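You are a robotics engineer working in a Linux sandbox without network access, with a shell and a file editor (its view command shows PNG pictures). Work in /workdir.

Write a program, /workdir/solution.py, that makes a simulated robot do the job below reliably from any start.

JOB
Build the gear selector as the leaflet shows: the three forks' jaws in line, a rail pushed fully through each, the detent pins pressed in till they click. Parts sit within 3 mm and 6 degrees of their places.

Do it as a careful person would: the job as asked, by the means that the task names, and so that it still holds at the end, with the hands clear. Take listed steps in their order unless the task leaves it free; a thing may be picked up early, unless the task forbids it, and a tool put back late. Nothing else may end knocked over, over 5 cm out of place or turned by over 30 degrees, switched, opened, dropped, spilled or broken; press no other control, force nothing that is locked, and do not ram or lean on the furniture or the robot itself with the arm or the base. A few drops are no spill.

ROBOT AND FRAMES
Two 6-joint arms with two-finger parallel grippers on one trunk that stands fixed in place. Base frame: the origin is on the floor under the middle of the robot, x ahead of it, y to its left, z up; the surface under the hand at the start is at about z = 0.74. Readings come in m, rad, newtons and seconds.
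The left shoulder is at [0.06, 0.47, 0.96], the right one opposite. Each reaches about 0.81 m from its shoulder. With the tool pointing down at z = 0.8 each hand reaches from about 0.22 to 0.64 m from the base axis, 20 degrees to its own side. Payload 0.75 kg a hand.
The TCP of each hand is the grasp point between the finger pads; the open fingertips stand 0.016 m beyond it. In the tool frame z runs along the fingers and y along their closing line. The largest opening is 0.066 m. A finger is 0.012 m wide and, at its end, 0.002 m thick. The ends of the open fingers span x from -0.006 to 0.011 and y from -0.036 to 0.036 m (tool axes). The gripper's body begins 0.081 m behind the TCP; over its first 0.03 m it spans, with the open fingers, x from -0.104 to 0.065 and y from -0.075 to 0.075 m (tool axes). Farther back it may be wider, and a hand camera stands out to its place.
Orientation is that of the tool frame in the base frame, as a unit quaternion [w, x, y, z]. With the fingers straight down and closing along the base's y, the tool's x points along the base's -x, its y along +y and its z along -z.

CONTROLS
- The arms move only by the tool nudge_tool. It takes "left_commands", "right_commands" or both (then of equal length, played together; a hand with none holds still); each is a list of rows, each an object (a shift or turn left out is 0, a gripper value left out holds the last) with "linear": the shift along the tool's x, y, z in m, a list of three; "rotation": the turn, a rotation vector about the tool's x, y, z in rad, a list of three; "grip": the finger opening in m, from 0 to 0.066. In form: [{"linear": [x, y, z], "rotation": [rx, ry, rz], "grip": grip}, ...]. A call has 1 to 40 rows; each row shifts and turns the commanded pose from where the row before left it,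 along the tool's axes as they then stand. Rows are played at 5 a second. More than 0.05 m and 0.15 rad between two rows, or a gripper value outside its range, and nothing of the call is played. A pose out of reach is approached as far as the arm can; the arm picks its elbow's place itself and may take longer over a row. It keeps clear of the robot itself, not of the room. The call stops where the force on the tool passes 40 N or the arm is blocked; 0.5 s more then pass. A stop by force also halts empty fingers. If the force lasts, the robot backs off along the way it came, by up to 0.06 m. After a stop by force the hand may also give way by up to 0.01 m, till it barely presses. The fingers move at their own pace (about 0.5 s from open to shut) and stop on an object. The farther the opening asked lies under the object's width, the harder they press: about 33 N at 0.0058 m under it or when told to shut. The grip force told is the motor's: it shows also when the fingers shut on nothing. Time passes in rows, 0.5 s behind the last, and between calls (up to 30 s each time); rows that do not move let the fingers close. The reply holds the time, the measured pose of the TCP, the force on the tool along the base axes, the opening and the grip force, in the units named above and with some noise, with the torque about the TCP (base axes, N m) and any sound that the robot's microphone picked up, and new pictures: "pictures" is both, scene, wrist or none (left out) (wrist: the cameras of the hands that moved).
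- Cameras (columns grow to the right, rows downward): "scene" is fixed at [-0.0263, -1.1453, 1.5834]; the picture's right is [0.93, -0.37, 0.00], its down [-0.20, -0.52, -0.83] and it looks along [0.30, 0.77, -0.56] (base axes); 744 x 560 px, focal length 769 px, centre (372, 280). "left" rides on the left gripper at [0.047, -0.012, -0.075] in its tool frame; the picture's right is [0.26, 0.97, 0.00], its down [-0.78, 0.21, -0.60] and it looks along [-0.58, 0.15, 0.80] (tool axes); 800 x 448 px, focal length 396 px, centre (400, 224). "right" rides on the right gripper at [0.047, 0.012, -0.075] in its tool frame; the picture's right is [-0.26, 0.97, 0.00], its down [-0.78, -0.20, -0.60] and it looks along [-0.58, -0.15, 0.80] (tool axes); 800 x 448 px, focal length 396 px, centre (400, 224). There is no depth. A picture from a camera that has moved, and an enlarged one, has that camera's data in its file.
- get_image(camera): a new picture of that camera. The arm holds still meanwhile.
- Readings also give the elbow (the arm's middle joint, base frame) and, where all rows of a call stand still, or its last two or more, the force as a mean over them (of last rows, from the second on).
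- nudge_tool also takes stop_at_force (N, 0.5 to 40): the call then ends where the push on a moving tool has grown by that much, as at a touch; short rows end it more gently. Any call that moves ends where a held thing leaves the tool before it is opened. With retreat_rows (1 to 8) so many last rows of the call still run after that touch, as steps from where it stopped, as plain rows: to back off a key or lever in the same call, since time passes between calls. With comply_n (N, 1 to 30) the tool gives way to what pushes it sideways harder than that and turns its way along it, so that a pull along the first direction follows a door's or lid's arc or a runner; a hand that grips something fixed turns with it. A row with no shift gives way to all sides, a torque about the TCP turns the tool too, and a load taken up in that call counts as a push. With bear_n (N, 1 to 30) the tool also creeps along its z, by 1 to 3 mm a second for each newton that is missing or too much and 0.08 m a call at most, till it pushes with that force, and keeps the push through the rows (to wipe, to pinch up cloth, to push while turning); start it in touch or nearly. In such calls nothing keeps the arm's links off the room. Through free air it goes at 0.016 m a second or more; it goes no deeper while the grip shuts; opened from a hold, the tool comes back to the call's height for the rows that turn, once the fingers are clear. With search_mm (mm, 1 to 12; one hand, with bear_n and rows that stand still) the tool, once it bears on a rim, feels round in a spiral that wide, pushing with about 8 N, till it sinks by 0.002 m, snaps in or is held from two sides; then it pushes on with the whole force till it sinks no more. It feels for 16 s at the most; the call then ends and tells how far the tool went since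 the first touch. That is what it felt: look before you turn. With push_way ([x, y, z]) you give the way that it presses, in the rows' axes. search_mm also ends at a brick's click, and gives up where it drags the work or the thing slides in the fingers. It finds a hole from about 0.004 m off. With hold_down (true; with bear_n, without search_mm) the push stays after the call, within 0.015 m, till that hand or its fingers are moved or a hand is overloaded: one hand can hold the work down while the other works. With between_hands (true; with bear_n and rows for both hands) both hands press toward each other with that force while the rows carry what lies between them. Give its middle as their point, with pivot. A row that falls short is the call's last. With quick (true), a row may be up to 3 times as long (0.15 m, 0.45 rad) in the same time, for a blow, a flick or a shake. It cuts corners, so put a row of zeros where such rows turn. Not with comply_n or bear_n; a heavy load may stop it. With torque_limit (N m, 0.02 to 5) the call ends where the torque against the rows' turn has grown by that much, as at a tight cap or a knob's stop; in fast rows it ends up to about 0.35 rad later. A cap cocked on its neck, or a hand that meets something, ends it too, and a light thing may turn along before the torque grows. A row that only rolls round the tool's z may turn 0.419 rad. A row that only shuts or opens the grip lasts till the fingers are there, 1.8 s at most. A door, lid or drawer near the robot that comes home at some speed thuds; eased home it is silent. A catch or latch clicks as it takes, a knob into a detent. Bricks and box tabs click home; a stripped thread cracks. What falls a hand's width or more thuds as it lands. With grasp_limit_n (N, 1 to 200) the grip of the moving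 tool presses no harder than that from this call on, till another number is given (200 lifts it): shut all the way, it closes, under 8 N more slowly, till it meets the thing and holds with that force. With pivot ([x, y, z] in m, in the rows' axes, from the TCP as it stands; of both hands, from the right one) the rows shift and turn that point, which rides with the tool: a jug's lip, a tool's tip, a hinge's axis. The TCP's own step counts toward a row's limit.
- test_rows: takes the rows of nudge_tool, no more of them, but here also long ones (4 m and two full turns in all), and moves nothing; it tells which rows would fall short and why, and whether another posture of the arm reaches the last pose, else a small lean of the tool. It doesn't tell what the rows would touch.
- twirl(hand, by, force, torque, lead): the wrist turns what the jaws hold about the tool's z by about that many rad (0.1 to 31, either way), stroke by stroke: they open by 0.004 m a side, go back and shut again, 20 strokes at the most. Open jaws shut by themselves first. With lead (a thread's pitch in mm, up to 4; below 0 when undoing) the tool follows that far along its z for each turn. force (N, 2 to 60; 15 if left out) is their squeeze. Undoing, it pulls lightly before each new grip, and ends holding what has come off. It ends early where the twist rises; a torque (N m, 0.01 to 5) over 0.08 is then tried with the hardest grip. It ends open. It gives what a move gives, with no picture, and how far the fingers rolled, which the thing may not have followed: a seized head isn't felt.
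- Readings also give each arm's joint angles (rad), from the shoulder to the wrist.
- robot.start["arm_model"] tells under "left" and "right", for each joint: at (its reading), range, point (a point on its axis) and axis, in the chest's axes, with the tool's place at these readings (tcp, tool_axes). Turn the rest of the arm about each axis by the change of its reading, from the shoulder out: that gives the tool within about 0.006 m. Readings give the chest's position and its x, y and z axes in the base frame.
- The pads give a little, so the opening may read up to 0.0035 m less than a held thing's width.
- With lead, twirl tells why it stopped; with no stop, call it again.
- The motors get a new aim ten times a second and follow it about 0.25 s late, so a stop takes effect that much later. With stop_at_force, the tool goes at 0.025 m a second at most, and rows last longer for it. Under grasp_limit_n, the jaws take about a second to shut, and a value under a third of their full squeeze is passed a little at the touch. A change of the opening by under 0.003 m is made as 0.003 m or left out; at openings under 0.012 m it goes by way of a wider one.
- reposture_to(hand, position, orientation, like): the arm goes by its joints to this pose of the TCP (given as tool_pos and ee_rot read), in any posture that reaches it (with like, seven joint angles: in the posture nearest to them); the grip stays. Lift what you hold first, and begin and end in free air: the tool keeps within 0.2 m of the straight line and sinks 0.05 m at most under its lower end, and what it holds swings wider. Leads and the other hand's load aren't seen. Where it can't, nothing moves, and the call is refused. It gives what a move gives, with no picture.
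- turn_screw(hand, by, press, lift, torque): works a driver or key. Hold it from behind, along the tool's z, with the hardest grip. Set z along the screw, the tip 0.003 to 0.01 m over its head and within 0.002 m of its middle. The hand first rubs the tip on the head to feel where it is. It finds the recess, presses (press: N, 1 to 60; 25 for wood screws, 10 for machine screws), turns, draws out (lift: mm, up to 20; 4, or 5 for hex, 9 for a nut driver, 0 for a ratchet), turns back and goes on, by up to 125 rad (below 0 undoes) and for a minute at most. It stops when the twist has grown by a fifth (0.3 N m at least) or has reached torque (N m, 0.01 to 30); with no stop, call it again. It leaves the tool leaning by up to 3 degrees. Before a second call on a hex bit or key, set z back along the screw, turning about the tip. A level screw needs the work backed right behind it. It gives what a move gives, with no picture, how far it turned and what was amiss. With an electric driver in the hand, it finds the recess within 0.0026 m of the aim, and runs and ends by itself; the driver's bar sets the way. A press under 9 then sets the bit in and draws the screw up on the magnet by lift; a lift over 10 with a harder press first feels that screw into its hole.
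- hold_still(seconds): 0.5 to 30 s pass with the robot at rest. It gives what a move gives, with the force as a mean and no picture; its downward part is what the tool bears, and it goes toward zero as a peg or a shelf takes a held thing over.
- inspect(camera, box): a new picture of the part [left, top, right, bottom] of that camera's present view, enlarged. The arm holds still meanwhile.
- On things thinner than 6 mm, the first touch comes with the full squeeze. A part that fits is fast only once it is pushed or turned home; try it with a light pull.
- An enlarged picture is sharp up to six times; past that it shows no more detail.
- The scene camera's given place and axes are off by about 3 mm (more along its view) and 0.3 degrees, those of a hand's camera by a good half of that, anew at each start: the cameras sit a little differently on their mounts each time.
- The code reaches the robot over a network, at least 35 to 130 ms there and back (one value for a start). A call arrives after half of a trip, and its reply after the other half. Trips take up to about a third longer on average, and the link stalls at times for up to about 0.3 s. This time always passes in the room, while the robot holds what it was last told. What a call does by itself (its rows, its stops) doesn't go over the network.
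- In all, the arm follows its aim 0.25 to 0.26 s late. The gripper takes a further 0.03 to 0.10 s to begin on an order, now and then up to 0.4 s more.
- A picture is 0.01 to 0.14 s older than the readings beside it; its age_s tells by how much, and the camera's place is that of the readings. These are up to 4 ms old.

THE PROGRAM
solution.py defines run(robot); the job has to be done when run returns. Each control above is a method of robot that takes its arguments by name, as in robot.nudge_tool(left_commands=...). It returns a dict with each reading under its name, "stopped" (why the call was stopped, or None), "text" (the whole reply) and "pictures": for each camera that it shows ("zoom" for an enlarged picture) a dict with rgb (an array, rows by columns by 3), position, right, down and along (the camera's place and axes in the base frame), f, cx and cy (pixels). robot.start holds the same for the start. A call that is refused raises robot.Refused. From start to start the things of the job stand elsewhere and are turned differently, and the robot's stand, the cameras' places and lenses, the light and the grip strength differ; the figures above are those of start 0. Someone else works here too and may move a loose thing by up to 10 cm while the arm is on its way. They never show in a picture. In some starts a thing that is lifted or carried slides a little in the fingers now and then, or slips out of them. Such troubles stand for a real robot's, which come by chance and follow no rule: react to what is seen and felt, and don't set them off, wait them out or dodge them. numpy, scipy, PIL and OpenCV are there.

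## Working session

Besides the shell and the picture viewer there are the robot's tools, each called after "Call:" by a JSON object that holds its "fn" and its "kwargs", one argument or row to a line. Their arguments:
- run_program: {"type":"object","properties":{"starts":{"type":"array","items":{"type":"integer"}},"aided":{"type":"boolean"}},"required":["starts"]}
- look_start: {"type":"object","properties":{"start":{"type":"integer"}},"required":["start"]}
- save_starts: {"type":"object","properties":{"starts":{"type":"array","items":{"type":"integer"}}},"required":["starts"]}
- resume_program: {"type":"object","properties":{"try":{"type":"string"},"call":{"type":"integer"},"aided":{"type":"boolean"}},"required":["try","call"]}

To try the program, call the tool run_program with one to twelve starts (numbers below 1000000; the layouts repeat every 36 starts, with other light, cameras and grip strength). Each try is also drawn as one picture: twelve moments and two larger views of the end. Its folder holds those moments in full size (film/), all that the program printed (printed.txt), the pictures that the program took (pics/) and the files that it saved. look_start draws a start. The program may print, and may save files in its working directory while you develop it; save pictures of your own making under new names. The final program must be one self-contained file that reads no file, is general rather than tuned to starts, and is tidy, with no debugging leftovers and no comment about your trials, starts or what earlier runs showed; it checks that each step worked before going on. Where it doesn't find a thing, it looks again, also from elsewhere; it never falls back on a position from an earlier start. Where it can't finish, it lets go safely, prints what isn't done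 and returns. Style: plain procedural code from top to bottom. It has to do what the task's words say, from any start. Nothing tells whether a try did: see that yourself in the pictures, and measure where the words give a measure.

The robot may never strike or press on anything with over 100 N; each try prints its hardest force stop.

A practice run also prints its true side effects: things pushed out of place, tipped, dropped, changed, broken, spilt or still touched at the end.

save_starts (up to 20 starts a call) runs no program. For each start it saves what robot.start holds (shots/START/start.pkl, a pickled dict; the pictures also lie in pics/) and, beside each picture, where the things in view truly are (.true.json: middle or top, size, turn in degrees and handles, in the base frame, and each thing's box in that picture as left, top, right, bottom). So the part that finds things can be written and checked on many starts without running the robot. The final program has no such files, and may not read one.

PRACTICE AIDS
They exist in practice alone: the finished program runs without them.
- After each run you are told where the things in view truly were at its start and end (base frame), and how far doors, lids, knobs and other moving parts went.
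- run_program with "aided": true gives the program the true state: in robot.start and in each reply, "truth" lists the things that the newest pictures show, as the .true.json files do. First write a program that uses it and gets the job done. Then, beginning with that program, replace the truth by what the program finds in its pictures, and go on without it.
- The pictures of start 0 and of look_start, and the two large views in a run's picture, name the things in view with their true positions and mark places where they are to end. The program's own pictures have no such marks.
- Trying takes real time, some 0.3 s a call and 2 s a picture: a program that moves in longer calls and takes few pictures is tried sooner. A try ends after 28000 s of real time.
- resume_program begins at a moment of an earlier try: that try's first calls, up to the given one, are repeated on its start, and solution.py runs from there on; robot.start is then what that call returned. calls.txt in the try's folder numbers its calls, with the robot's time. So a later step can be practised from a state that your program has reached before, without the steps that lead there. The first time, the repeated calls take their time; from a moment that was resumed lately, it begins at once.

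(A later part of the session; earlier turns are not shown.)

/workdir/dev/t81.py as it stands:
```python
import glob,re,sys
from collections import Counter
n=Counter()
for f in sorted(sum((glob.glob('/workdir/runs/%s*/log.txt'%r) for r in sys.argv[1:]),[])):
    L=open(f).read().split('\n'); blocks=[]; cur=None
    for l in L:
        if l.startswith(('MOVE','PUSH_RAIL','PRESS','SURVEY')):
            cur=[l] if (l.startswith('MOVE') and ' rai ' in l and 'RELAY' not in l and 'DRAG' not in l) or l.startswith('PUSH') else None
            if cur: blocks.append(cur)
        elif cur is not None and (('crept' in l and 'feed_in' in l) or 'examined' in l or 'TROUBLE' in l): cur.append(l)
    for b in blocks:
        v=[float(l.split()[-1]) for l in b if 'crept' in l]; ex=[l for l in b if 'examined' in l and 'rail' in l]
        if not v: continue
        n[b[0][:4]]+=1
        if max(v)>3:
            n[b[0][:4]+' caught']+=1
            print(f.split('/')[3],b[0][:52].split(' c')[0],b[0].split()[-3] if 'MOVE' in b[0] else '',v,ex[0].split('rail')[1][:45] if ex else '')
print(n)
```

Call:
{"fn": "run_program", "kwargs": {
  "starts": [186,187,194,195,199,203,205,206,215,191,198]
}}

```text
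start 186: the program ran to its end; ended at 2542 s after 1446 calls; force stops 0; side effects: none; picture: runs/042_start186/film.png
truly, at the start (base frame, m): cranked fork middle [0.505, 0.226, 0.799], turned 0.0 degrees; straight fork middle [0.71, 0.216, 0.795], turned 162.0 degrees; cranked fork middle [0.565, 0.226, 0.799], turned 0.0 degrees; shift rail middle [0.508, -0.28, 0.762], turned -90.0 degrees; shift rail middle [0.55, -0.28, 0.762], turned -90.0 degrees; shift rail middle [0.402, -0.292, 0.747], turned 117.0 degrees; detent pin middle [0.282, 0.236, 0.749], turned 143.0 degrees; detent pin middle [0.316, -0.083, 0.748], turned 171.0 degrees; leaflet middle [0.75, -0.089, 0.873], turned -98.0 degrees
truly, at the end (base frame, m): cranked fork middle [0.427, -0.072, 0.815], turned 90.0 degrees; straight fork middle [0.42, -0.029, 0.815], turned 90.0 degrees; cranked fork middle [0.412, 0.013, 0.815], turned -90.0 degrees; shift rail middle [0.382, -0.023, 0.78], turned -90.0 degrees; shift rail middle [0.42, -0.023, 0.78], turned -90.0 degrees; shift rail middle [0.458, -0.023, 0.78], turned -90.0 degrees; detent pin middle [0.42, 0.06, 0.798], turned 82.0 degrees; detent pin middle [0.458, 0.06, 0.799], turned 85.0 degrees; detent pin middle [0.382, 0.06, 0.799], turned -50.0 degrees
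Trouble: the right arm was stopped: stopped in row 11 (right hand): the held thing left the tool; the commanded pose is now the measured one
Trouble: the rail has slipped out of the fingers
The gear selector is built.

start 187: the program ran to its end; ended at 2853 s after 1654 calls; force stops 0; side effects: none; picture: runs/042_start187/film.png
truly, at the start (base frame, m): cranked fork middle [0.505, 0.176, 0.799], turned 0.0 degrees; straight fork middle [0.274, -0.042, 0.795], turned 179.0 degrees; cranked fork middle [0.565, 0.176, 0.799], turned 0.0 degrees; shift rail middle [0.456, -0.293, 0.747], turned 72.0 degrees; shift rail middle [0.55, -0.33, 0.762], turned -90.0 degrees; shift rail middle [0.592, -0.33, 0.762], turned -90.0 degrees; detent pin middle [0.6, 0.058, 0.749], turned -175.0 degrees; detent pin middle [0.384, 0.273, 0.749], turned 105.0 degrees; detent pin middle [0.559, 0.269, 0.749], turned 118.0 degrees
truly, at the end (base frame, m): cranked fork middle [0.413, -0.037, 0.815], turned -90.0 degrees; straight fork middle [0.42, -0.079, 0.815], turned 90.0 degrees; cranked fork middle [0.428, -0.121, 0.815], turned 90.0 degrees; shift rail middle [0.382, -0.073, 0.78], turned -90.0 degrees; shift rail middle [0.458, -0.073, 0.78], turned -90.0 degrees; shift rail middle [0.42, -0.073, 0.78], turned -90.0 degrees; detent pin middle [0.382, 0.01, 0.798], turned -139.0 degrees; detent pin middle [0.458, 0.01, 0.799], turned 166.0 degrees; detent pin middle [0.42, 0.01, 0.798], turned 116.0 degrees
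Trouble: the fingers didn't close well on the pin
Trouble: the pin isn't where it was
The gear selector is built.

start 194: the program ran to its end; ended at 2923 s after 1654 calls; force stops 0; side effects: none; picture: runs/042_start194/film.png
truly, at the start (base frame, m): cranked fork middle [0.505, 0.076, 0.799], turned 0.0 degrees; straight fork middle [0.56, -0.174, 0.795], turned 10.0 degrees; cranked fork middle [0.565, 0.076, 0.799], turned 0.0 degrees; shift rail middle [0.431, -0.276, 0.758], turned -1.0 degrees; shift rail middle [0.44, -0.368, 0.75], turned -34.0 degrees; shift rail middle [0.592, -0.43, 0.762], turned -90.0 degrees; detent pin middle [0.61, 0.161, 0.749], turned 149.0 degrees; detent pin middle [0.553, -0.013, 0.749], turned -36.0 degrees; detent pin middle [0.327, -0.217, 0.749], turned -24.0 degrees
truly, at the end (base frame, m): cranked fork middle [0.412, -0.137, 0.815], turned -90.0 degrees; straight fork middle [0.42, -0.179, 0.815], turned 90.0 degrees; cranked fork middle [0.427, -0.221, 0.815], turned 90.0 degrees; shift rail middle [0.382, -0.173, 0.78], turned -90.0 degrees; shift rail middle [0.42, -0.173, 0.78], turned -90.0 degrees; shift rail middle [0.458, -0.173, 0.78], turned -90.0 degrees; detent pin middle [0.42, -0.09, 0.798], turned 99.0 degrees; detent pin middle [0.382, -0.09, 0.799], turned 42.0 degrees; detent pin middle [0.458, -0.09, 0.798], turned 147.0 degrees
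Trouble: the pin isn't where it was
The gear selector is built.

start 195: the program ran to its end; ended at 2525 s after 1525 calls; force stops 0; side effects: none; picture: runs/042_start195/film.png
truly, at the start (base frame, m): cranked fork middle [0.505, 0.275, 0.799], turned 0.0 degrees; straight fork middle [0.544, 0.383, 0.795], turned -3.0 degrees; cranked fork middle [0.565, 0.275, 0.799], turned 0.0 degrees; shift rail middle [0.413, -0.171, 0.747], turned -157.0 degrees; shift rail middle [0.55, -0.231, 0.762], turned -90.0 degrees; shift rail middle [0.579, 0.057, 0.747], turned 75.0 degrees; detent pin middle [0.423, 0.198, 0.749], turned 166.0 degrees; detent pin middle [0.395, 0.347, 0.749], turned -90.0 degrees; detent pin middle [0.331, 0.384, 0.749], turned -103.0 degrees
truly, at the end (base frame, m): cranked fork middle [0.412, 0.062, 0.815], turned -90.0 degrees; straight fork middle [0.42, 0.02, 0.815], turned -90.0 degrees; cranked fork middle [0.427, -0.022, 0.815], turned 90.0 degrees; shift rail middle [0.458, 0.027, 0.78], turned -90.0 degrees; shift rail middle [0.42, 0.027, 0.78], turned -90.0 degrees; shift rail middle [0.382, 0.027, 0.78], turned -90.0 degrees; detent pin middle [0.382, 0.11, 0.799], turned -165.0 degrees; detent pin middle [0.42, 0.11, 0.798], turned 88.0 degrees; detent pin middle [0.458, 0.11, 0.799], turned -89.0 degrees
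Trouble: the left arm was stopped: stopped in row 9 (left hand): the held thing left the tool; the commanded pose is now the measured one
Trouble: the straight fork has slipped out of the fingers
The gear selector is built.

start 199: the program ran to its end; ended at 2685 s after 1613 calls; force stops 0; side effects: none; picture: runs/042_start199/film.png
truly, at the start (base frame, m): cranked fork middle [0.505, 0.126, 0.799], turned 0.0 degrees; straight fork middle [0.486, 0.297, 0.795], turned -95.0 degrees; cranked fork middle [0.565, 0.126, 0.799], turned 0.0 degrees; shift rail middle [0.439, -0.373, 0.747], turned 116.0 degrees; shift rail middle [0.55, -0.38, 0.762], turned -90.0 degrees; shift rail middle [0.592, -0.38, 0.762], turned -90.0 degrees; detent pin middle [0.415, 0.22, 0.749], turned -15.0 degrees; detent pin middle [0.474, 0.201, 0.749], turned 168.0 degrees; detent pin middle [0.269, 0.056, 0.749], turned -65.0 degrees; leaflet middle [0.723, -0.137, 0.873], turned -93.0 degrees
truly, at the end (base frame, m): cranked fork middle [0.428, -0.171, 0.815], turned 90.0 degrees; straight fork middle [0.42, -0.129, 0.815], turned -90.0 degrees; cranked fork middle [0.412, -0.087, 0.815], turned -90.0 degrees; shift rail middle [0.458, -0.123, 0.78], turned -90.0 degrees; shift rail middle [0.42, -0.123, 0.78], turned -90.0 degrees; shift rail middle [0.382, -0.123, 0.78], turned -90.0 degrees; detent pin middle [0.458, -0.04, 0.798], turned 100.0 degrees; detent pin middle [0.42, -0.04, 0.798], turned 90.0 degrees; detent pin middle [0.382, -0.04, 0.798], turned 150.0 degrees
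Trouble: the cranked fork has slid too far in the fingers
The gear selector is built.

start 203: the program ran to its end; ended at 3005 s after 1699 calls; force stops 0; side effects: none; picture: runs/042_start203/film.png
truly, at the start (base frame, m): cranked fork middle [0.505, 0.225, 0.799], turned 0.0 degrees; straight fork middle [0.414, 0.331, 0.795], turned 118.0 degrees; cranked fork middle [0.565, 0.225, 0.799], turned 0.0 degrees; shift rail middle [0.38, -0.227, 0.747], turned 43.0 degrees; shift rail middle [0.605, -0.302, 0.75], turned 180.0 degrees; shift rail middle [0.521, -0.011, 0.747], turned 81.0 degrees; detent pin middle [0.648, 0.223, 0.749], turned 121.0 degrees; detent pin middle [0.302, 0.146, 0.749], turned -132.0 degrees
truly, at the end (base frame, m): cranked fork middle [0.427, -0.072, 0.815], turned 90.0 degrees; straight fork middle [0.42, -0.03, 0.815], turned 90.0 degrees; cranked fork middle [0.413, 0.012, 0.815], turned -90.0 degrees; shift rail middle [0.458, -0.023, 0.78], turned -90.0 degrees; shift rail middle [0.382, -0.023, 0.78], turned -90.0 degrees; shift rail middle [0.42, -0.023, 0.78], turned -90.0 degrees; detent pin middle [0.382, 0.06, 0.799], turned -170.0 degrees; detent pin middle [0.458, 0.06, 0.798], turned 157.0 degrees; detent pin middle [0.42, 0.06, 0.798], turned 176.0 degrees
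Trouble: the right arm was stopped: stopped in row 12 (right hand): the held thing left the tool; the commanded pose is now the measured one
Trouble: the rail has slipped out of the fingers
The gear selector is built.

start 205: the program ran to its end; ended at 2435 s after 1397 calls; force stops 0; side effects: none; picture: runs/042_start205/film.png
truly, at the start (base frame, m): cranked fork middle [0.505, 0.226, 0.799], turned 0.0 degrees; straight fork middle [0.7, 0.214, 0.795], turned 78.0 degrees; cranked fork middle [0.565, 0.226, 0.799], turned 0.0 degrees; shift rail middle [0.394, -0.266, 0.747], turned -53.0 degrees; shift rail middle [0.55, -0.28, 0.762], turned -90.0 degrees; shift rail middle [0.592, -0.28, 0.762], turned -90.0 degrees; detent pin middle [0.56, 0.307, 0.749], turned -148.0 degrees; detent pin middle [0.302, 0.075, 0.749], turned 40.0 degrees; detent pin middle [0.281, -0.022, 0.749], turned -139.0 degrees
truly, at the end (base frame, m): cranked fork middle [0.413, 0.013, 0.815], turned -90.0 degrees; straight fork middle [0.42, -0.029, 0.815], turned 90.0 degrees; cranked fork middle [0.427, -0.071, 0.815], turned 90.0 degrees; shift rail middle [0.458, -0.023, 0.78], turned -90.0 degrees; shift rail middle [0.42, -0.023, 0.78], turned -90.0 degrees; shift rail middle [0.382, -0.023, 0.78], turned -90.0 degrees; detent pin middle [0.42, 0.06, 0.799], turned 90.0 degrees; detent pin middle [0.458, 0.06, 0.799], turned 89.0 degrees; detent pin middle [0.382, 0.06, 0.799], turned 89.0 degrees
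Trouble: the rail isn't where it was
The gear selector is built.

start 206: the program ran to its end; ended at 2443 s after 1471 calls; force stops 1, the hardest at 40 N; side effects: none; picture: runs/042_start206/film.png
truly, at the start (base frame, m): cranked fork middle [0.505, 0.175, 0.799], turned 0.0 degrees; straight fork middle [0.527, 0.28, 0.795], turned 140.0 degrees; cranked fork middle [0.565, 0.175, 0.799], turned 0.0 degrees; shift rail middle [0.471, -0.401, 0.747], turned -68.0 degrees; shift rail middle [0.55, -0.331, 0.762], turned -90.0 degrees; shift rail middle [0.559, -0.048, 0.747], turned -67.0 degrees; detent pin middle [0.431, 0.233, 0.749], turned 22.0 degrees; detent pin middle [0.364, 0.077, 0.749], turned 0.0 degrees; detent pin middle [0.393, -0.192, 0.749], turned 169.0 degrees
truly, at the end (base frame, m): cranked fork middle [0.412, -0.038, 0.815], turned -90.0 degrees; straight fork middle [0.42, -0.08, 0.815], turned 90.0 degrees; cranked fork middle [0.427, -0.122, 0.815], turned 90.0 degrees; shift rail middle [0.458, -0.073, 0.78], turned -90.0 degrees; shift rail middle [0.42, -0.073, 0.78], turned -90.0 degrees; shift rail middle [0.382, -0.073, 0.78], turned -90.0 degrees; detent pin middle [0.458, 0.01, 0.8], turned 156.0 degrees; detent pin middle [0.42, 0.01, 0.799], turned 87.0 degrees; detent pin middle [0.382, 0.01, 0.798], turned 132.0 degrees
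Trouble: the left arm was stopped: stopped in row 2 (left hand): the force on the tool passed its limit at 40 N (the readings are from after the stop); the commanded pose is now the measured one
The gear selector is built.

start 215: the program ran to its end; ended at 2538 s after 1513 calls; force stops 0; side effects: none; picture: runs/042_start215/film.png
truly, at the start (base frame, m): cranked fork middle [0.505, 0.225, 0.799], turned 0.0 degrees; straight fork middle [0.319, 0.202, 0.795], turned 127.0 degrees; cranked fork middle [0.565, 0.225, 0.799], turned 0.0 degrees; shift rail middle [0.398, -0.158, 0.747], turned -17.0 degrees; shift rail middle [0.426, -0.27, 0.749], turned 170.0 degrees; shift rail middle [0.579, -0.041, 0.747], turned 95.0 degrees; detent pin middle [0.435, 0.312, 0.749], turned -147.0 degrees; detent pin middle [0.279, 0.083, 0.749], turned 6.0 degrees; detent pin middle [0.62, 0.142, 0.749], turned 21.0 degrees
truly, at the end (base frame, m): cranked fork middle [0.428, -0.072, 0.815], turned 90.0 degrees; straight fork middle [0.42, -0.03, 0.815], turned -90.0 degrees; cranked fork middle [0.412, 0.012, 0.815], turned -90.0 degrees; shift rail middle [0.458, -0.023, 0.78], turned -90.0 degrees; shift rail middle [0.42, -0.023, 0.78], turned -90.0 degrees; shift rail middle [0.382, -0.023, 0.78], turned -90.0 degrees; detent pin middle [0.458, 0.06, 0.8], turned 85.0 degrees; detent pin middle [0.382, 0.06, 0.799], turned 173.0 degrees; detent pin middle [0.42, 0.06, 0.799], turned 164.0 degrees
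The gear selector is built.

start 191: the program ran to its end; ended at 2869 s after 1674 calls; force stops 1, the hardest at 40 N; side effects: none; picture: runs/042_start191/film.png
truly, at the start (base frame, m): cranked fork middle [0.505, 0.125, 0.799], turned 0.0 degrees; straight fork middle [0.531, -0.103, 0.795], turned -62.0 degrees; cranked fork middle [0.565, 0.125, 0.799], turned 0.0 degrees; shift rail middle [0.388, -0.295, 0.747], turned 133.0 degrees; shift rail middle [0.55, -0.381, 0.762], turned -90.0 degrees; shift rail middle [0.592, -0.381, 0.762], turned -90.0 degrees; detent pin middle [0.327, 0.227, 0.749], turned 24.0 degrees; detent pin middle [0.3, 0.136, 0.749], turned 30.0 degrees
truly, at the end (base frame, m): cranked fork middle [0.413, -0.088, 0.815], turned -90.0 degrees; straight fork middle [0.42, -0.13, 0.815], turned -90.0 degrees; cranked fork middle [0.427, -0.172, 0.815], turned 90.0 degrees; shift rail middle [0.42, -0.123, 0.78], turned -90.0 degrees; shift rail middle [0.458, -0.123, 0.78], turned -90.0 degrees; shift rail middle [0.382, -0.123, 0.78], turned -90.0 degrees; detent pin middle [0.382, -0.04, 0.799], turned -117.0 degrees; detent pin middle [0.458, -0.04, 0.799], turned 98.0 degrees; detent pin middle [0.42, -0.04, 0.799], turned 150.0 degrees
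Trouble: the right arm was stopped: stopped in row 2 (right hand): the force on the tool passed its limit at 40 N (the readings are from after the stop); the commanded pose is now the measured one
Trouble: the fingers didn't close well on the pin
Trouble: the pin isn't where it was
The gear selector is built.

start 198: the program ran to its end; ended at 2828 s after 1679 calls; force stops 0; side effects: none; picture: runs/042_start198/film.png
truly, at the start (base frame, m): cranked fork middle [0.455, 0.126, 0.799], turned 0.0 degrees; straight fork middle [0.49, -0.015, 0.795], turned -108.0 degrees; cranked fork middle [0.515, 0.126, 0.799], turned 0.0 degrees; shift rail middle [0.375, -0.432, 0.747], turned 141.0 degrees; shift rail middle [0.5, -0.38, 0.762], turned -90.0 degrees; shift rail middle [0.514, -0.152, 0.747], turned 123.0 degrees; detent pin middle [0.498, 0.032, 0.749], turned -107.0 degrees; detent pin middle [0.569, -0.021, 0.749], turned -25.0 degrees; detent pin middle [0.28, -0.088, 0.749], turned -1.0 degrees; leaflet middle [0.709, -0.049, 0.873], turned -92.0 degrees
truly, at the end (base frame, m): cranked fork middle [0.363, -0.087, 0.815], turned -90.0 degrees; straight fork middle [0.37, -0.129, 0.815], turned 90.0 degrees; cranked fork middle [0.377, -0.171, 0.815], turned 90.0 degrees; shift rail middle [0.408, -0.123, 0.78], turned -90.0 degrees; shift rail middle [0.37, -0.123, 0.78], turned -90.0 degrees; shift rail middle [0.332, -0.123, 0.78], turned -90.0 degrees; detent pin middle [0.408, -0.04, 0.799], turned 90.0 degrees; detent pin middle [0.37, -0.04, 0.799], turned 56.0 degrees; detent pin middle [0.332, -0.04, 0.799], turned -173.0 degrees
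Trouble: can't see how the straight fork sits in the fingers
Trouble: the right arm was stopped: stopped in row 10 (right hand): the held thing left the tool; the commanded pose is now the measured one
Trouble: the straight fork has slipped out of the fingers
Trouble: the left arm was stopped: stopped in row 8 (left hand): the held thing left the tool; the commanded pose is now the measured one
Trouble: the cranked fork has slipped out of the fingers
Trouble: the fingers didn't close well on the pin
Trouble: the pin isn't where it was
The gear selector is built.
```

```bash
cd /workdir; export OMP_NUM_THREADS=1 OPENBLAS_NUM_THREADS=1; python3 dev/t81.py 042 2>&1 | tail -40; for r in runs/042_*; do echo $r clicks $(grep -c -i 'SOUND.*click' $r/log.txt) press $(grep -c PRESS_PIN $r/log.txt) thud $(grep -c -i 'thud' $r/log.txt); done
```

```text
Counter({'MOVE': 33, 'PUSH': 33})
runs/042_start186 clicks 0 press 3 thud 0
runs/042_start187 clicks 0 press 3 thud 0
runs/042_start191 clicks 0 press 5 thud 0
runs/042_start194 clicks 0 press 3 thud 0
runs/042_start195 clicks 0 press 3 thud 0
runs/042_start198 clicks 0 press 3 thud 0
runs/042_start199 clicks 0 press 3 thud 0
runs/042_start203 clicks 0 press 3 thud 0
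runs/042_start205 clicks 0 press 4 thud 0
runs/042_start206 clicks 0 press 3 thud 0
runs/042_start215 clicks 0 press 3 thud 0
```

```bash
cd /workdir; for r in 206 191; do echo == $r; grep -n -B14 -A6 'force on the tool passed' runs/042_start$r/log.txt | cut -c1-190; done
```

```text
== 206
775-    step 1085 behind 0.0 left 0.2 side [-0.5  0.3  0. ] rot [-2. -2. -7.] F [ 2. -3.  5.] 
776-    step 1086 behind 0.0 left 0.0 side [-0.4  0.2  0. ] rot [-2. -2. -7.] F [ 2. -2.  7.] 
777-    step 1087 behind 0.9 left -0.1 side [-0.3 -0.1  0. ] rot [-3. -3. -7.] F [ 1. -0. 10.] 
778-    step 1088 behind 1.8 left -0.1 side [-0.3 -0.1  0. ] rot [-3. -3. -6.] F [ 0. -2.  9.] 
779- crept 1088 press_pin left -0.1
780-    lean 1089 [34.3 70.9 77.2] F [-6.  7.  8.] lag [  3. -11.   3.  -1.   3.   8.] q [-888.  910.  891.   57. 1142. 2497.]
781-    lean 1090 [33.5 70.9 76.7] F [-6.  8. 14.] lag [  3. -25.  -0.  -1.  -3.   8.] q [-889.  910.  892.   56. 1143. 2498.]
782-    lean 1091 [33.6 71.4 76.4] F [-4.  5. 19.] lag [  4. -38.  -4.  -1.  -8.   6.] q [-888.  911.  892.   54. 1145. 2495.]
783-    lean 1092 [33.5 71.9 75.9] F [-6.  7. 21.] lag [  5. -47. -16.  -1.  -3.   7.] q [-887.  916.  883.   54. 1154. 2496.]
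784-    lean 1093 [33.5 71.9 75.7] F [-1.  3. 27.] lag [  5. -61. -21.   1.  -9.   7.] q [-887.  916.  883.   54. 1154. 2496.]
785-    lean 1094 [33.4 71.9 75.7] F [-6.  7. 28.] lag [  5. -73. -25.  -0. -11.   7.] q [-887.  917.  882.   54. 1156. 2496.]
786-    lean 1095 [33.4 71.9 75.4] F [ 8. -8. 39.] lag [  5. -86. -30.   2. -17.   7.] q [-887.  918.  881.   54. 1156. 2496.]
787-    lean 1096 [33.3 71.9 75.3] F [-3.  4. 31.] lag [  5. -79. -27.  -1. -11.   7.] q [-887.  918.  882.   52. 1156. 2496.]
788-  SOUND 1097 heard: snap
789:TROUBLE in lean_on 1098 the left arm was stopped: stopped in row 2 (left hand): the force on the tool passed its limit at 40 N (the readings are from after the stop); the commanded pose 
790-  view call 1103 scene q 0.60 n 2063 corr 0.2mm 0.01deg
791-  bench pin q 0.33 n 74 was 0.60
792-  view call 1109 scene q 0.60 n 2063 corr 0.2mm 0.01deg
793-  view call 1113 left q 0.60 n 352 corr 0.2mm 0.05deg
794-  refit 1115 pin q 0.47 n 168 doubt 0.50 [-1.2 -0.5  3.8  0.5  1.2  0. ] s0.42 l0.51
795-  refit 1115 pin q 0.60 n 166 doubt 0.42 [ -1.3  -0.6   4.1   3.1   2.3 157.4] s0.56 l0.62
== 191
871-    step 1200 behind 0.0 left -0.2 side [0.2 1.  0. ] rot [10. -8. -9.] F [2. 3. 1.] 
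872-    step 1201 behind 0.0 left -0.4 side [-0.1  0.8  0. ] rot [10. -8. -9.] F [1. 2. 2.] 
873-    step 1202 behind 0.0 left -0.7 side [0.  0.8 0. ] rot [10. -9. -8.] F [4. 5. 6.] 
874- crept 1202 press_pin left -0.7
875-    lean 1203 [35.5 71.2 77.4] F [ 3.  2. 11.] lag [ 4. -8. -1. -3. 16.  4.] q [  899.   908.   903.  -237.  1247. -2154.]
876-    lean 1204 [35.6 71.2 77.5] F [-2. -3. 11.] lag [  4. -19.  -2.  -5.  17.   4.] q [  900.   908.   903.  -237.  1247. -2154.]
877-    lean 1205 [35.5 70.9 77.3] F [ 4.  5. 17.] lag [  5. -32.  -2.  -9.  12.   7.] q [  900.   907.   906.  -238.  1245. -2151.]
878-    lean 1206 [35.7 71.  77.3] F [-1. -0. 20.] lag [  4. -42.  -3. -10.  15.   6.] q [  899.   907.   906.  -236.  1244. -2152.]
879-    lean 1207 [35.9 70.8 76.6] F [-4. -5. 23.] lag [  2. -55.  -2.  -9.   9.   4.] q [  897.   906.   910.  -233.  1240. -2154.]
880-    lean 1208 [35.9 70.6 76.5] F [-0. -2. 28.] lag [  2. -68.  -5. -12.   5.   5.] q [  897.   906.   910.  -232.  1240. -2153.]
881-    lean 1209 [35.5 70.5 76.1] F [ 1. -1. 30.] lag [  2. -80.  -6. -14.   3.   5.] q [  897.   906.   912.  -232.  1240. -2153.]
882-    lean 1210 [35.5 70.4 76.1] F [-0. -2. 34.] lag [  2. -91.  -8. -15.   2.   6.] q [  897.   906.   912.  -232.  1240. -2152.]
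883-    lean 1211 [35.6 70.4 76.2] F [ -6. -10.  32.] lag [  2. -94. -11. -14.   3.   4.] q [  897.   906.   910.  -232.  1242. -2154.]
884-    lean 1212 [35.6 70.2 76.3] F [ -6. -11.  34.] lag [   1. -104.  -16.  -17.   -1.    6.] q [  896.   907.   908.  -231.  1243. -2152.]
885:TROUBLE in lean_on 1214 the right arm was stopped: stopped in row 2 (right hand): the force on the tool passed its limit at 40 N (the readings are from after the stop); the commanded pos
886-  view call 1219 scene q 0.75 n 1331 corr 0.3mm 0.01deg
887-PRESS_PIN 1224
888-  view call 1227 right q 0.54 n 558 corr 0.7mm 0.08deg
889-    step 1229 behind 0.0 left 17.9 side [-0.5  0.1  0. ] rot [-5. -1.  6.] F [2. 4. 3.] 
890-    step 1230 behind 0.0 left 14.8 side [-0.6  0.4  0. ] rot [-6. -1.  7.] F [1. 1. 3.] 
891-    step 1231 behind 0.0 left 11.3 side [-0.7  0.2  0. ] rot [-2. -2. -2.] F [4. 3. 2.] 
```

```bash
cd /workdir; for r in runs/042_*; do echo $r snaps $(grep -c -i 'SOUND.*snap' $r/log.txt) press $(grep -c PRESS_PIN $r/log.txt) other: $(grep SOUND $r/log.txt | grep -v snap | cut -c1-60 | tr '\n' ';'); done; for r in 191 205; do echo == $r; grep -E 'PRESS_PIN|lean|SOUND|examined.*pin|TROUBLE' runs/042_start$r/log.txt | cut -c1-120 | tail -75; done
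```

```text
runs/042_start186 snaps 3 press 3 other:
runs/042_start187 snaps 3 press 3 other:
runs/042_start191 snaps 3 press 5 other:
runs/042_start194 snaps 3 press 3 other:
runs/042_start195 snaps 3 press 3 other:
runs/042_start198 snaps 3 press 3 other:
runs/042_start199 snaps 3 press 3 other:
runs/042_start203 snaps 3 press 3 other:
runs/042_start205 snaps 3 press 4 other:
runs/042_start206 snaps 3 press 3 other:
runs/042_start215 snaps 3 press 3 other:
== 191
 examined 115 pin [-96.3 334.5   8.2] [ 0.92  0.4  -0.  ] short None 
 examined 128 pin [-123.4  243.5    9.3] [ 0.86  0.5  -0.  ] short None 
 examined 141 pin [211.4 198.8   8.9] [-0.07 -1.   -0.  ] short None 
TROUBLE in examine 171 the rail isn't where it was
 examined 1114 pin [37.9 69.3 69.4] [-0.    0.04 -1.  ] short 7.416552487651771 [-0.  -1.   7.4]
PRESS_PIN 1121
    lean 1145 [34.  71.  78.1] F [-2. -4.  5.] lag [ 4.  0.  2.  4. 18. -3.] q [  899.   907.   902.  -230.  1255. -2162
    lean 1146 [34.1 71.  78.1] F [-4. -5.  6.] lag [  4. -12.  -2.   3.  15.  -3.] q [  899.   907.   901.  -230.  1255.
    lean 1147 [33.9 71.1 77.9] F [-5. -6. 13.] lag [  4. -23.  -9.   1.  14.  -5.] q [  899.   909.   898.  -229.  1258.
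    lean 1148 [33.6 70.9 77.7] F [ 2.  3. 17.] lag [  4. -37. -11.  -2.   9.  -8.] q [  899.   909.   899.  -229.  1259.
    lean 1149 [33.5 71.  77.7] F [ 0.  1. 20.] lag [  4. -47. -13.  -4.  10.  -7.] q [  899.   909.   899.  -228.  1258.
    lean 1150 [33.6 71.  77.7] F [-6. -7. 22.] lag [  4. -59. -15.  -7.  10.  -6.] q [  899.   909.   899.  -228.  1258.
    lean 1151 [33.2 70.8 77.7] F [ 9. 11. 34.] lag [  4. -74. -16.  -9.   4.  -6.] q [  899.   907.   902.  -226.  1257.
    lean 1152 [33.2 70.8 77.7] F [-3. -5. 29.] lag [  4. -75. -16.  -9.   9.  -4.] q [  899.   908.   901.  -227.  1258.
    lean 1153 [33.3 70.7 77.7] F [ 2.  2. 34.] lag [  3. -88. -19. -11.   5.  -4.] q [  899.   907.   901.  -226.  1258.
    lean 1154 [33.3 70.7 77.7] F [ 3.  2. 37.] lag [  4. -92. -18. -12.   6.  -2.] q [  899.   907.   902.  -227.  1257.
    lean 1155 [33.3 70.8 77.7] F [-2. -3. 36.] lag [  4. -89. -18. -11.   8.  -1.] q [  899.   908.   901.  -228.  1257.
 examined 1171 pin [37.4 70.2 68.6] [ 0.05  0.   -1.  ] short 6.622626668805026 [-1.1  0.1  6.6]
PRESS_PIN 1178
    lean 1203 [35.5 71.2 77.4] F [ 3.  2. 11.] lag [ 4. -8. -1. -3. 16.  4.] q [  899.   908.   903.  -237.  1247. -2154
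    lean 1204 [35.6 71.2 77.5] F [-2. -3. 11.] lag [  4. -19.  -2.  -5.  17.   4.] q [  900.   908.   903.  -237.  1247.
    lean 1205 [35.5 70.9 77.3] F [ 4.  5. 17.] lag [  5. -32.  -2.  -9.  12.   7.] q [  900.   907.   906.  -238.  1245.
    lean 1206 [35.7 71.  77.3] F [-1. -0. 20.] lag [  4. -42.  -3. -10.  15.   6.] q [  899.   907.   906.  -236.  1244.
    lean 1207 [35.9 70.8 76.6] F [-4. -5. 23.] lag [  2. -55.  -2.  -9.   9.   4.] q [  897.   906.   910.  -233.  1240.
    lean 1208 [35.9 70.6 76.5] F [-0. -2. 28.] lag [  2. -68.  -5. -12.   5.   5.] q [  897.   906.   910.  -232.  1240.
    lean 1209 [35.5 70.5 76.1] F [ 1. -1. 30.] lag [  2. -80.  -6. -14.   3.   5.] q [  897.   906.   912.  -232.  1240.
    lean 1210 [35.5 70.4 76.1] F [-0. -2. 34.] lag [  2. -91.  -8. -15.   2.   6.] q [  897.   906.   912.  -232.  1240.
    lean 1211 [35.6 70.4 76.2] F [ -6. -10.  32.] lag [  2. -94. -11. -14.   3.   4.] q [  897.   906.   910.  -232.  12
    lean 1212 [35.6 70.2 76.3] F [ -6. -11.  34.] lag [   1. -104.  -16.  -17.   -1.    6.] q [  896.   907.   908.  -23
TROUBLE in lean_on 1214 the right arm was stopped: stopped in row 2 (right hand): the force on the tool passed its limit
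PRESS_PIN 1224
    lean 1238 [34.6 69.1 75.6] F [-6. -8.  6.] lag [-4. -5.  3.  3. -3.  3.] q [  897.   920.   883.  -232.  1275. -2162
    lean 1239 [34.5 68.8 75.6] F [-5. -7. 13.] lag [ -4. -16.  -6.   0.  -4.   4.] q [  897.   923.   879.  -230.  1280.
    lean 1240 [34.5 68.4 75.5] F [-4. -6. 16.] lag [ -5. -31.  -8.  -3.  -9.   4.] q [  896.   922.   881.  -230.  1280.
    lean 1241 [34.6 68.1 75.5] F [ 7.  8. 24.] lag [ -5. -45.  -9.  -5. -16.   6.] q [  896.   921.   883.  -230.  1278.
    lean 1242 [34.7 68.1 75.6] F [-2. -3. 25.] lag [ -6. -53. -11.  -4. -10.   4.] q [  895.   921.   882.  -227.  1279.
    lean 1243 [34.7 67.9 75.6] F [-0. -1. 32.] lag [ -7. -67. -12.  -6. -13.   5.] q [  894.   920.   883.  -227.  1278.
    lean 1244 [34.5 67.9 73.5] F [ 7.  7. 27.] lag [ -7. -73. -12.  -8. -18.   3.] q [  894.   923.   885.  -227.  1274.
  SOUND 1245 heard: snap
    lean 1245 [35.  67.9 72.3] F [ 4.  4. 39.] lag [ -7. -80. -11.  -8. -17.   3.] q [  893.   924.   887.  -226.  1270.
 examined 1261 pin [37.7 70.2 63.2] [ 0.03 -0.   -1.  ] short 1.198006665422966 [-0.5  0.2  1.2]
 examined 1347 pin [-0.1 70.2 68.9] [ 0.01 -0.01 -1.  ] short 6.875602247226993 [-0.2  0.3  6.9]
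PRESS_PIN 1354
    lean 1372 [ 2.3 67.7 77.7] F [-0. -0.  9.] lag [-4. -8. -6. -2.  6. -1.] q [ 888.  916.  875.  -89. 1388. 1976.]
    lean 1373 [ 2.2 67.6 77.4] F [-3. -6. 12.] lag [ -4. -18.  -8.  -3.   6.  -1.] q [ 888.  916.  875.  -89. 1388. 1976
    lean 1374 [ 1.6 67.  76.8] F [ 2.  2. 17.] lag [ -4. -30. -11.  -3.   6.  -1.] q [ 888.  917.  874.  -90. 1392. 1976
    lean 1375 [ 1.7 66.9 76.1] F [ 4.  3. 22.] lag [ -4. -40. -11.  -3.   5.  -1.] q [ 888.  918.  876.  -89. 1390. 1976
    lean 1376 [ 2.2 67.1 76. ] F [-7. -9. 22.] lag [ -4. -47. -17.  -3.  10.   2.] q [ 888.  920.  871.  -89. 1392. 1979
    lean 1377 [ 2.  66.9 75.6] F [ 3.  2. 27.] lag [ -5. -61. -18.  -4.   4.   2.] q [ 887.  919.  874.  -87. 1390. 1979
  SOUND 1378 heard: snap
    lean 1378 [ 1.8 66.6 72.2] F [-1. -3. 26.] lag [ -6. -64. -21.  -3.   5.   2.] q [ 886.  926.  873.  -86. 1389. 1979
 examined 1395 pin [-0.3 70.1 63.1] [ 0.02  0.01 -1.  ] short 1.0727388277042849 [-0.5 -0.1  1.1]
 examined 1452 pin [-130.3  162.     9.7] [-0.32 -0.95 -0.01] short None 
TROUBLE in take_hold 1475 the fingers didn't close well on the pin
TROUBLE in examine 1489 the pin isn't where it was
 examined 1517 pin [-101.1  247.9   10. ] [-0.31 -0.91 -0.27] short None 
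 examined 1610 pin [-38.7  70.2  68.9] [ 0.04 -0.   -1.  ] short 6.871448562134688 [-1.1  0.2  6.9]
PRESS_PIN 1617
    lean 1641 [-36.9  73.2  77.8] F [-0. -2. 10.] lag [ -5. -20.  -5.   5.  25. -10.] q [ 949.  812. 1074.  -91. 1282. -
    lean 1642 [-36.8  73.   77.7] F [-0. -3. 12.] lag [ -4. -31.  -7.   2.  24.  -7.] q [ 950.  812. 1074.  -93. 1282. -
    lean 1643 [-36.7  73.1  77.3] F [-1. -2. 16.] lag [ -4. -42. -11.   3.  22.  -7.] q [ 950.  813. 1073.  -93. 1282. -
    lean 1644 [-36.6  72.9  76.8] F [-0. -1. 20.] lag [ -4. -53. -11.   2.  18.  -6.] q [ 950.  813. 1075.  -94. 1279. -
    lean 1645 [-36.4  72.7  76.3] F [ 0.  0. 23.] lag [ -4. -63. -12.  -0.  16.  -6.] q [ 950.  813. 1077.  -95. 1278. -
    lean 1646 [-36.4  72.6  76. ] F [ 3.  0. 28.] lag [ -4. -74. -12.  -2.  14.  -5.] q [ 950.  813. 1079.  -96. 1275. -
    lean 1647 [-36.3  72.5  76. ] F [-0. -3. 28.] lag [ -5. -84. -14.   0.  16.  -6.] q [ 949.  813. 1078.  -95. 1276. -
  SOUND 1648 heard: snap
    lean 1648 [-36.3  72.3  72.2] F [10. 10. 33.] lag [ -5. -92. -10.   0.   4.  -5.] q [ 949.  816. 1085.  -96. 1265. -
 examined 1666 pin [-38.4  70.1  62.6] [ 0.02  0.01 -1.  ] short 0.6421016718623065 [-0.6 -0.   0.6]
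== 205
 examined 96 pin [-141.3   -9.3    9.7] [ 0.65 -0.76 -0.01] short None 
 examined 108 pin [-121.4   82.3    9.3] [0.76 0.65 0.  ] short None 
 examined 164 pin [143.5 319.3   9.1] [-0.85 -0.53 -0.  ] short None 
TROUBLE in take_hold 372 the rail isn't where it was
 examined 1038 pin [37.9 69.5 68.8] [ 0.    0.03 -1.  ] short 6.830223219174329 [-0.1 -0.7  6.8]
PRESS_PIN 1045
    lean 1059 [37.6 73.6 77.3] F [ 4. -3. 11.] lag [ 1. -2. -5. -3.  2. -4.] q [ -810.   884.   923.    -0.  1283. -2393
    lean 1060 [38.1 74.1 76.5] F [ 3. -2. 16.] lag [  2. -12.  -3.  -3.   1.  -3.] q [ -809.   883.   927.     1.  1279.
    lean 1061 [38.2 74.  75.8] F [ 7. -6. 20.] lag [  2. -23.  -1.  -4.  -2.  -6.] q [ -810.   883.   930.     2.  1274.
    lean 1062 [38.2 74.  75.8] F [-1.  2. 20.] lag [  2. -33.   1.  -4.   1.  -6.] q [ -810.   882.   932.     2.  1272.
    lean 1063 [38.2 74.  75.4] F [-4.  5. 21.] lag [  2. -43.  -4.  -5.   1.  -6.] q [ -810.   884.   930.     2.  1274.
    lean 1064 [37.8 74.2 74.7] F [-6.  6. 24.] lag [  1. -54.  -7.  -6.  -3.  -6.] q [ -810.   885.   930.     2.  1275.
  SOUND 1065 heard: snap
    lean 1065 [36.9 74.3 71.2] F [-5.  6. 24.] lag [  0. -61. -12.  -4.  -8.  -9.] q [ -811.   892.   929.     3.  1275.
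 examined 1081 pin [37.7 70.  63. ] [ 0.02  0.   -1.  ] short 0.9703303012570217 [-0.5 -0.1  1. ]
 examined 1168 pin [-0.3 70.3 68.7] [ 0.01 -0.   -1.  ] short 6.717402499389735 [-0.4  0.3  6.7]
PRESS_PIN 1175
    lean 1189 [-2.1 69.4 77.6] F [-2.  2.  9.] lag [ 5. -9.  5.  7. -1. -1.] q [-868.  770. 1140.   -3. 1166. 1735.]
    lean 1190 [-2.2 69.3 77. ] F [-6.  6. 13.] lag [  5. -19.   1.   7.  -2.  -0.] q [-868.  772. 1138.   -3. 1166. 1735
    lean 1191 [-2.3 69.4 76.5] F [-1.  3. 16.] lag [  5. -31.  -3.   7.  -8.   1.] q [-868.  773. 1138.   -4. 1166. 1737
    lean 1192 [-2.5 69.7 76.2] F [-5.  5. 18.] lag [  5. -41.  -8.   6.  -7.   1.] q [-868.  774. 1137.   -4. 1169. 1737
    lean 1193 [-2.7 69.8 76.2] F [-2.  3. 22.] lag [  5. -53. -12.   6. -10.   1.] q [-868.  775. 1136.   -4. 1171. 1737
    lean 1194 [-2.7 69.9 75.8] F [-5.  4. 26.] lag [  5. -64. -16.   7. -12.   2.] q [-868.  776. 1135.   -3. 1172. 1737
    lean 1195 [-2.7 70.  75.5] F [ 1. -2. 32.] lag [  5. -75. -20.   8. -16.   4.] q [-868.  777. 1135.   -3. 1172. 1740
    lean 1196 [-2.7 70.  75.4] F [-4.  4. 33.] lag [  5. -82. -23.   9. -13.   4.] q [-868.  778. 1133.   -3. 1174. 1740
    lean 1197 [-2.4 70.1 75.5] F [ 6. -7. 38.] lag [  5. -88. -27.   9. -16.   5.] q [-868.  778. 1132.   -2. 1175. 1740
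    lean 1198 [-2.4 70.1 75.4] F [-4.  3. 33.] lag [  5. -82. -24.   9. -10.   5.] q [-868.  778. 1132.   -2. 1175. 1740
    lean 1199 [-2.5 70.2 75.3] F [ 4. -5. 39.] lag [  5. -87. -27.   9. -13.   6.] q [-867.  779. 1131.   -4. 1176. 1742
    lean 1200 [-2.6 70.1 75.3] F [-3.  2. 32.] lag [  5. -81. -24.   9.  -8.   6.] q [-867.  779. 1131.   -4. 1176. 1742
    lean 1201 [-2.4 70.  75.2] F [ 1. -0. 37.] lag [  5. -87. -28.  10. -10.   6.] q [-867.  780. 1130.   -4. 1177. 1742
 examined 1216 pin [-0.3 70.6 66.9] [ 0.01 -0.03 -1.  ] short 4.933218709417304 [-0.5  0.9  4.9]
PRESS_PIN 1223
    lean 1237 [-2.1 68.3 75.9] F [ 4. -6. 15.] lag [ 4. -9.  5.  4. -7.  1.] q [-869.  778. 1130.   -4. 1170. 1736.]
    lean 1238 [-2.1 68.2 75.8] F [-2.  2. 14.] lag [  5. -18.   5.   3.  -3.   1.] q [-868.  779. 1130.   -5. 1170. 1737
    lean 1239 [-2.  67.8 75.7] F [-4.  5. 17.] lag [  4. -29.   2.   2.  -7.   1.] q [-869.  779. 1130.   -6. 1168. 1737
    lean 1240 [-2.  67.8 75.4] F [-4.  5. 19.] lag [  4. -40.  -2.   4. -11.   0.] q [-869.  780. 1129.   -4. 1168. 1736
    lean 1241 [-2.  67.8 75.3] F [-4.  7. 24.] lag [  4. -52.  -7.   3. -14.   0.] q [-869.  780. 1128.   -4. 1170. 1736
    lean 1242 [-2.1 68.2 74.8] F [-2.  3. 28.] lag [  4. -63. -12.   3. -17.   1.] q [-869.  782. 1128.   -4. 1171. 1737
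    lean 1243 [-2.2 68.3 74.5] F [ 4. -4. 32.] lag [  4. -73. -18.   2. -16.   1.] q [-869.  784. 1124.   -4. 1175. 1737
  SOUND 1244 heard: snap
    lean 1244 [-2.2 68.3 71.2] F [ 0. -2. 32.] lag [  4. -73. -16.   2. -19.   1.] q [-869.  789. 1126.   -4. 1169. 1737
 examined 1259 pin [-0.2 70.2 62.9] [ 0.01 -0.01 -1.  ] short 0.9201666875976429 [-0.3  0.3  0.9]
 examined 1347 pin [-37.6  69.6  69.4] [-0.04  0.03 -1.  ] short 7.393122736565445 [ 0.8 -0.7  7.4]
PRESS_PIN 1354
    lean 1372 [-38.8  74.2  77.3] F [-7.  7.  8.] lag [  4.   1. -11.  -5.  14.   8.] q [ -915.   687.  1296.    -7.  11
    lean 1373 [-39.5  74.2  76.2] F [-2.  2. 14.] lag [  2.  -9. -16.  -3.   9.   8.] q [ -917.   690.  1296.    -5.  11
    lean 1374 [-40.2  74.   75.1] F [-4.  3. 16.] lag [  3. -17. -19.  -5.   7.   6.] q [ -916.   692.  1296.    -9.  11
  SOUND 1375 heard: snap
    lean 1375 [-40.4  74.6  71.7] F [ 0. -3. 16.] lag [  3. -22. -22.  -4.   2.   7.] q [ -916.   699.  1296.    -9.  11
 examined 1390 pin [-38.5  70.1  63.1] [ 0.03 -0.01 -1.  ] short 1.14092599569571 [-0.7  0.3  1.1]
```

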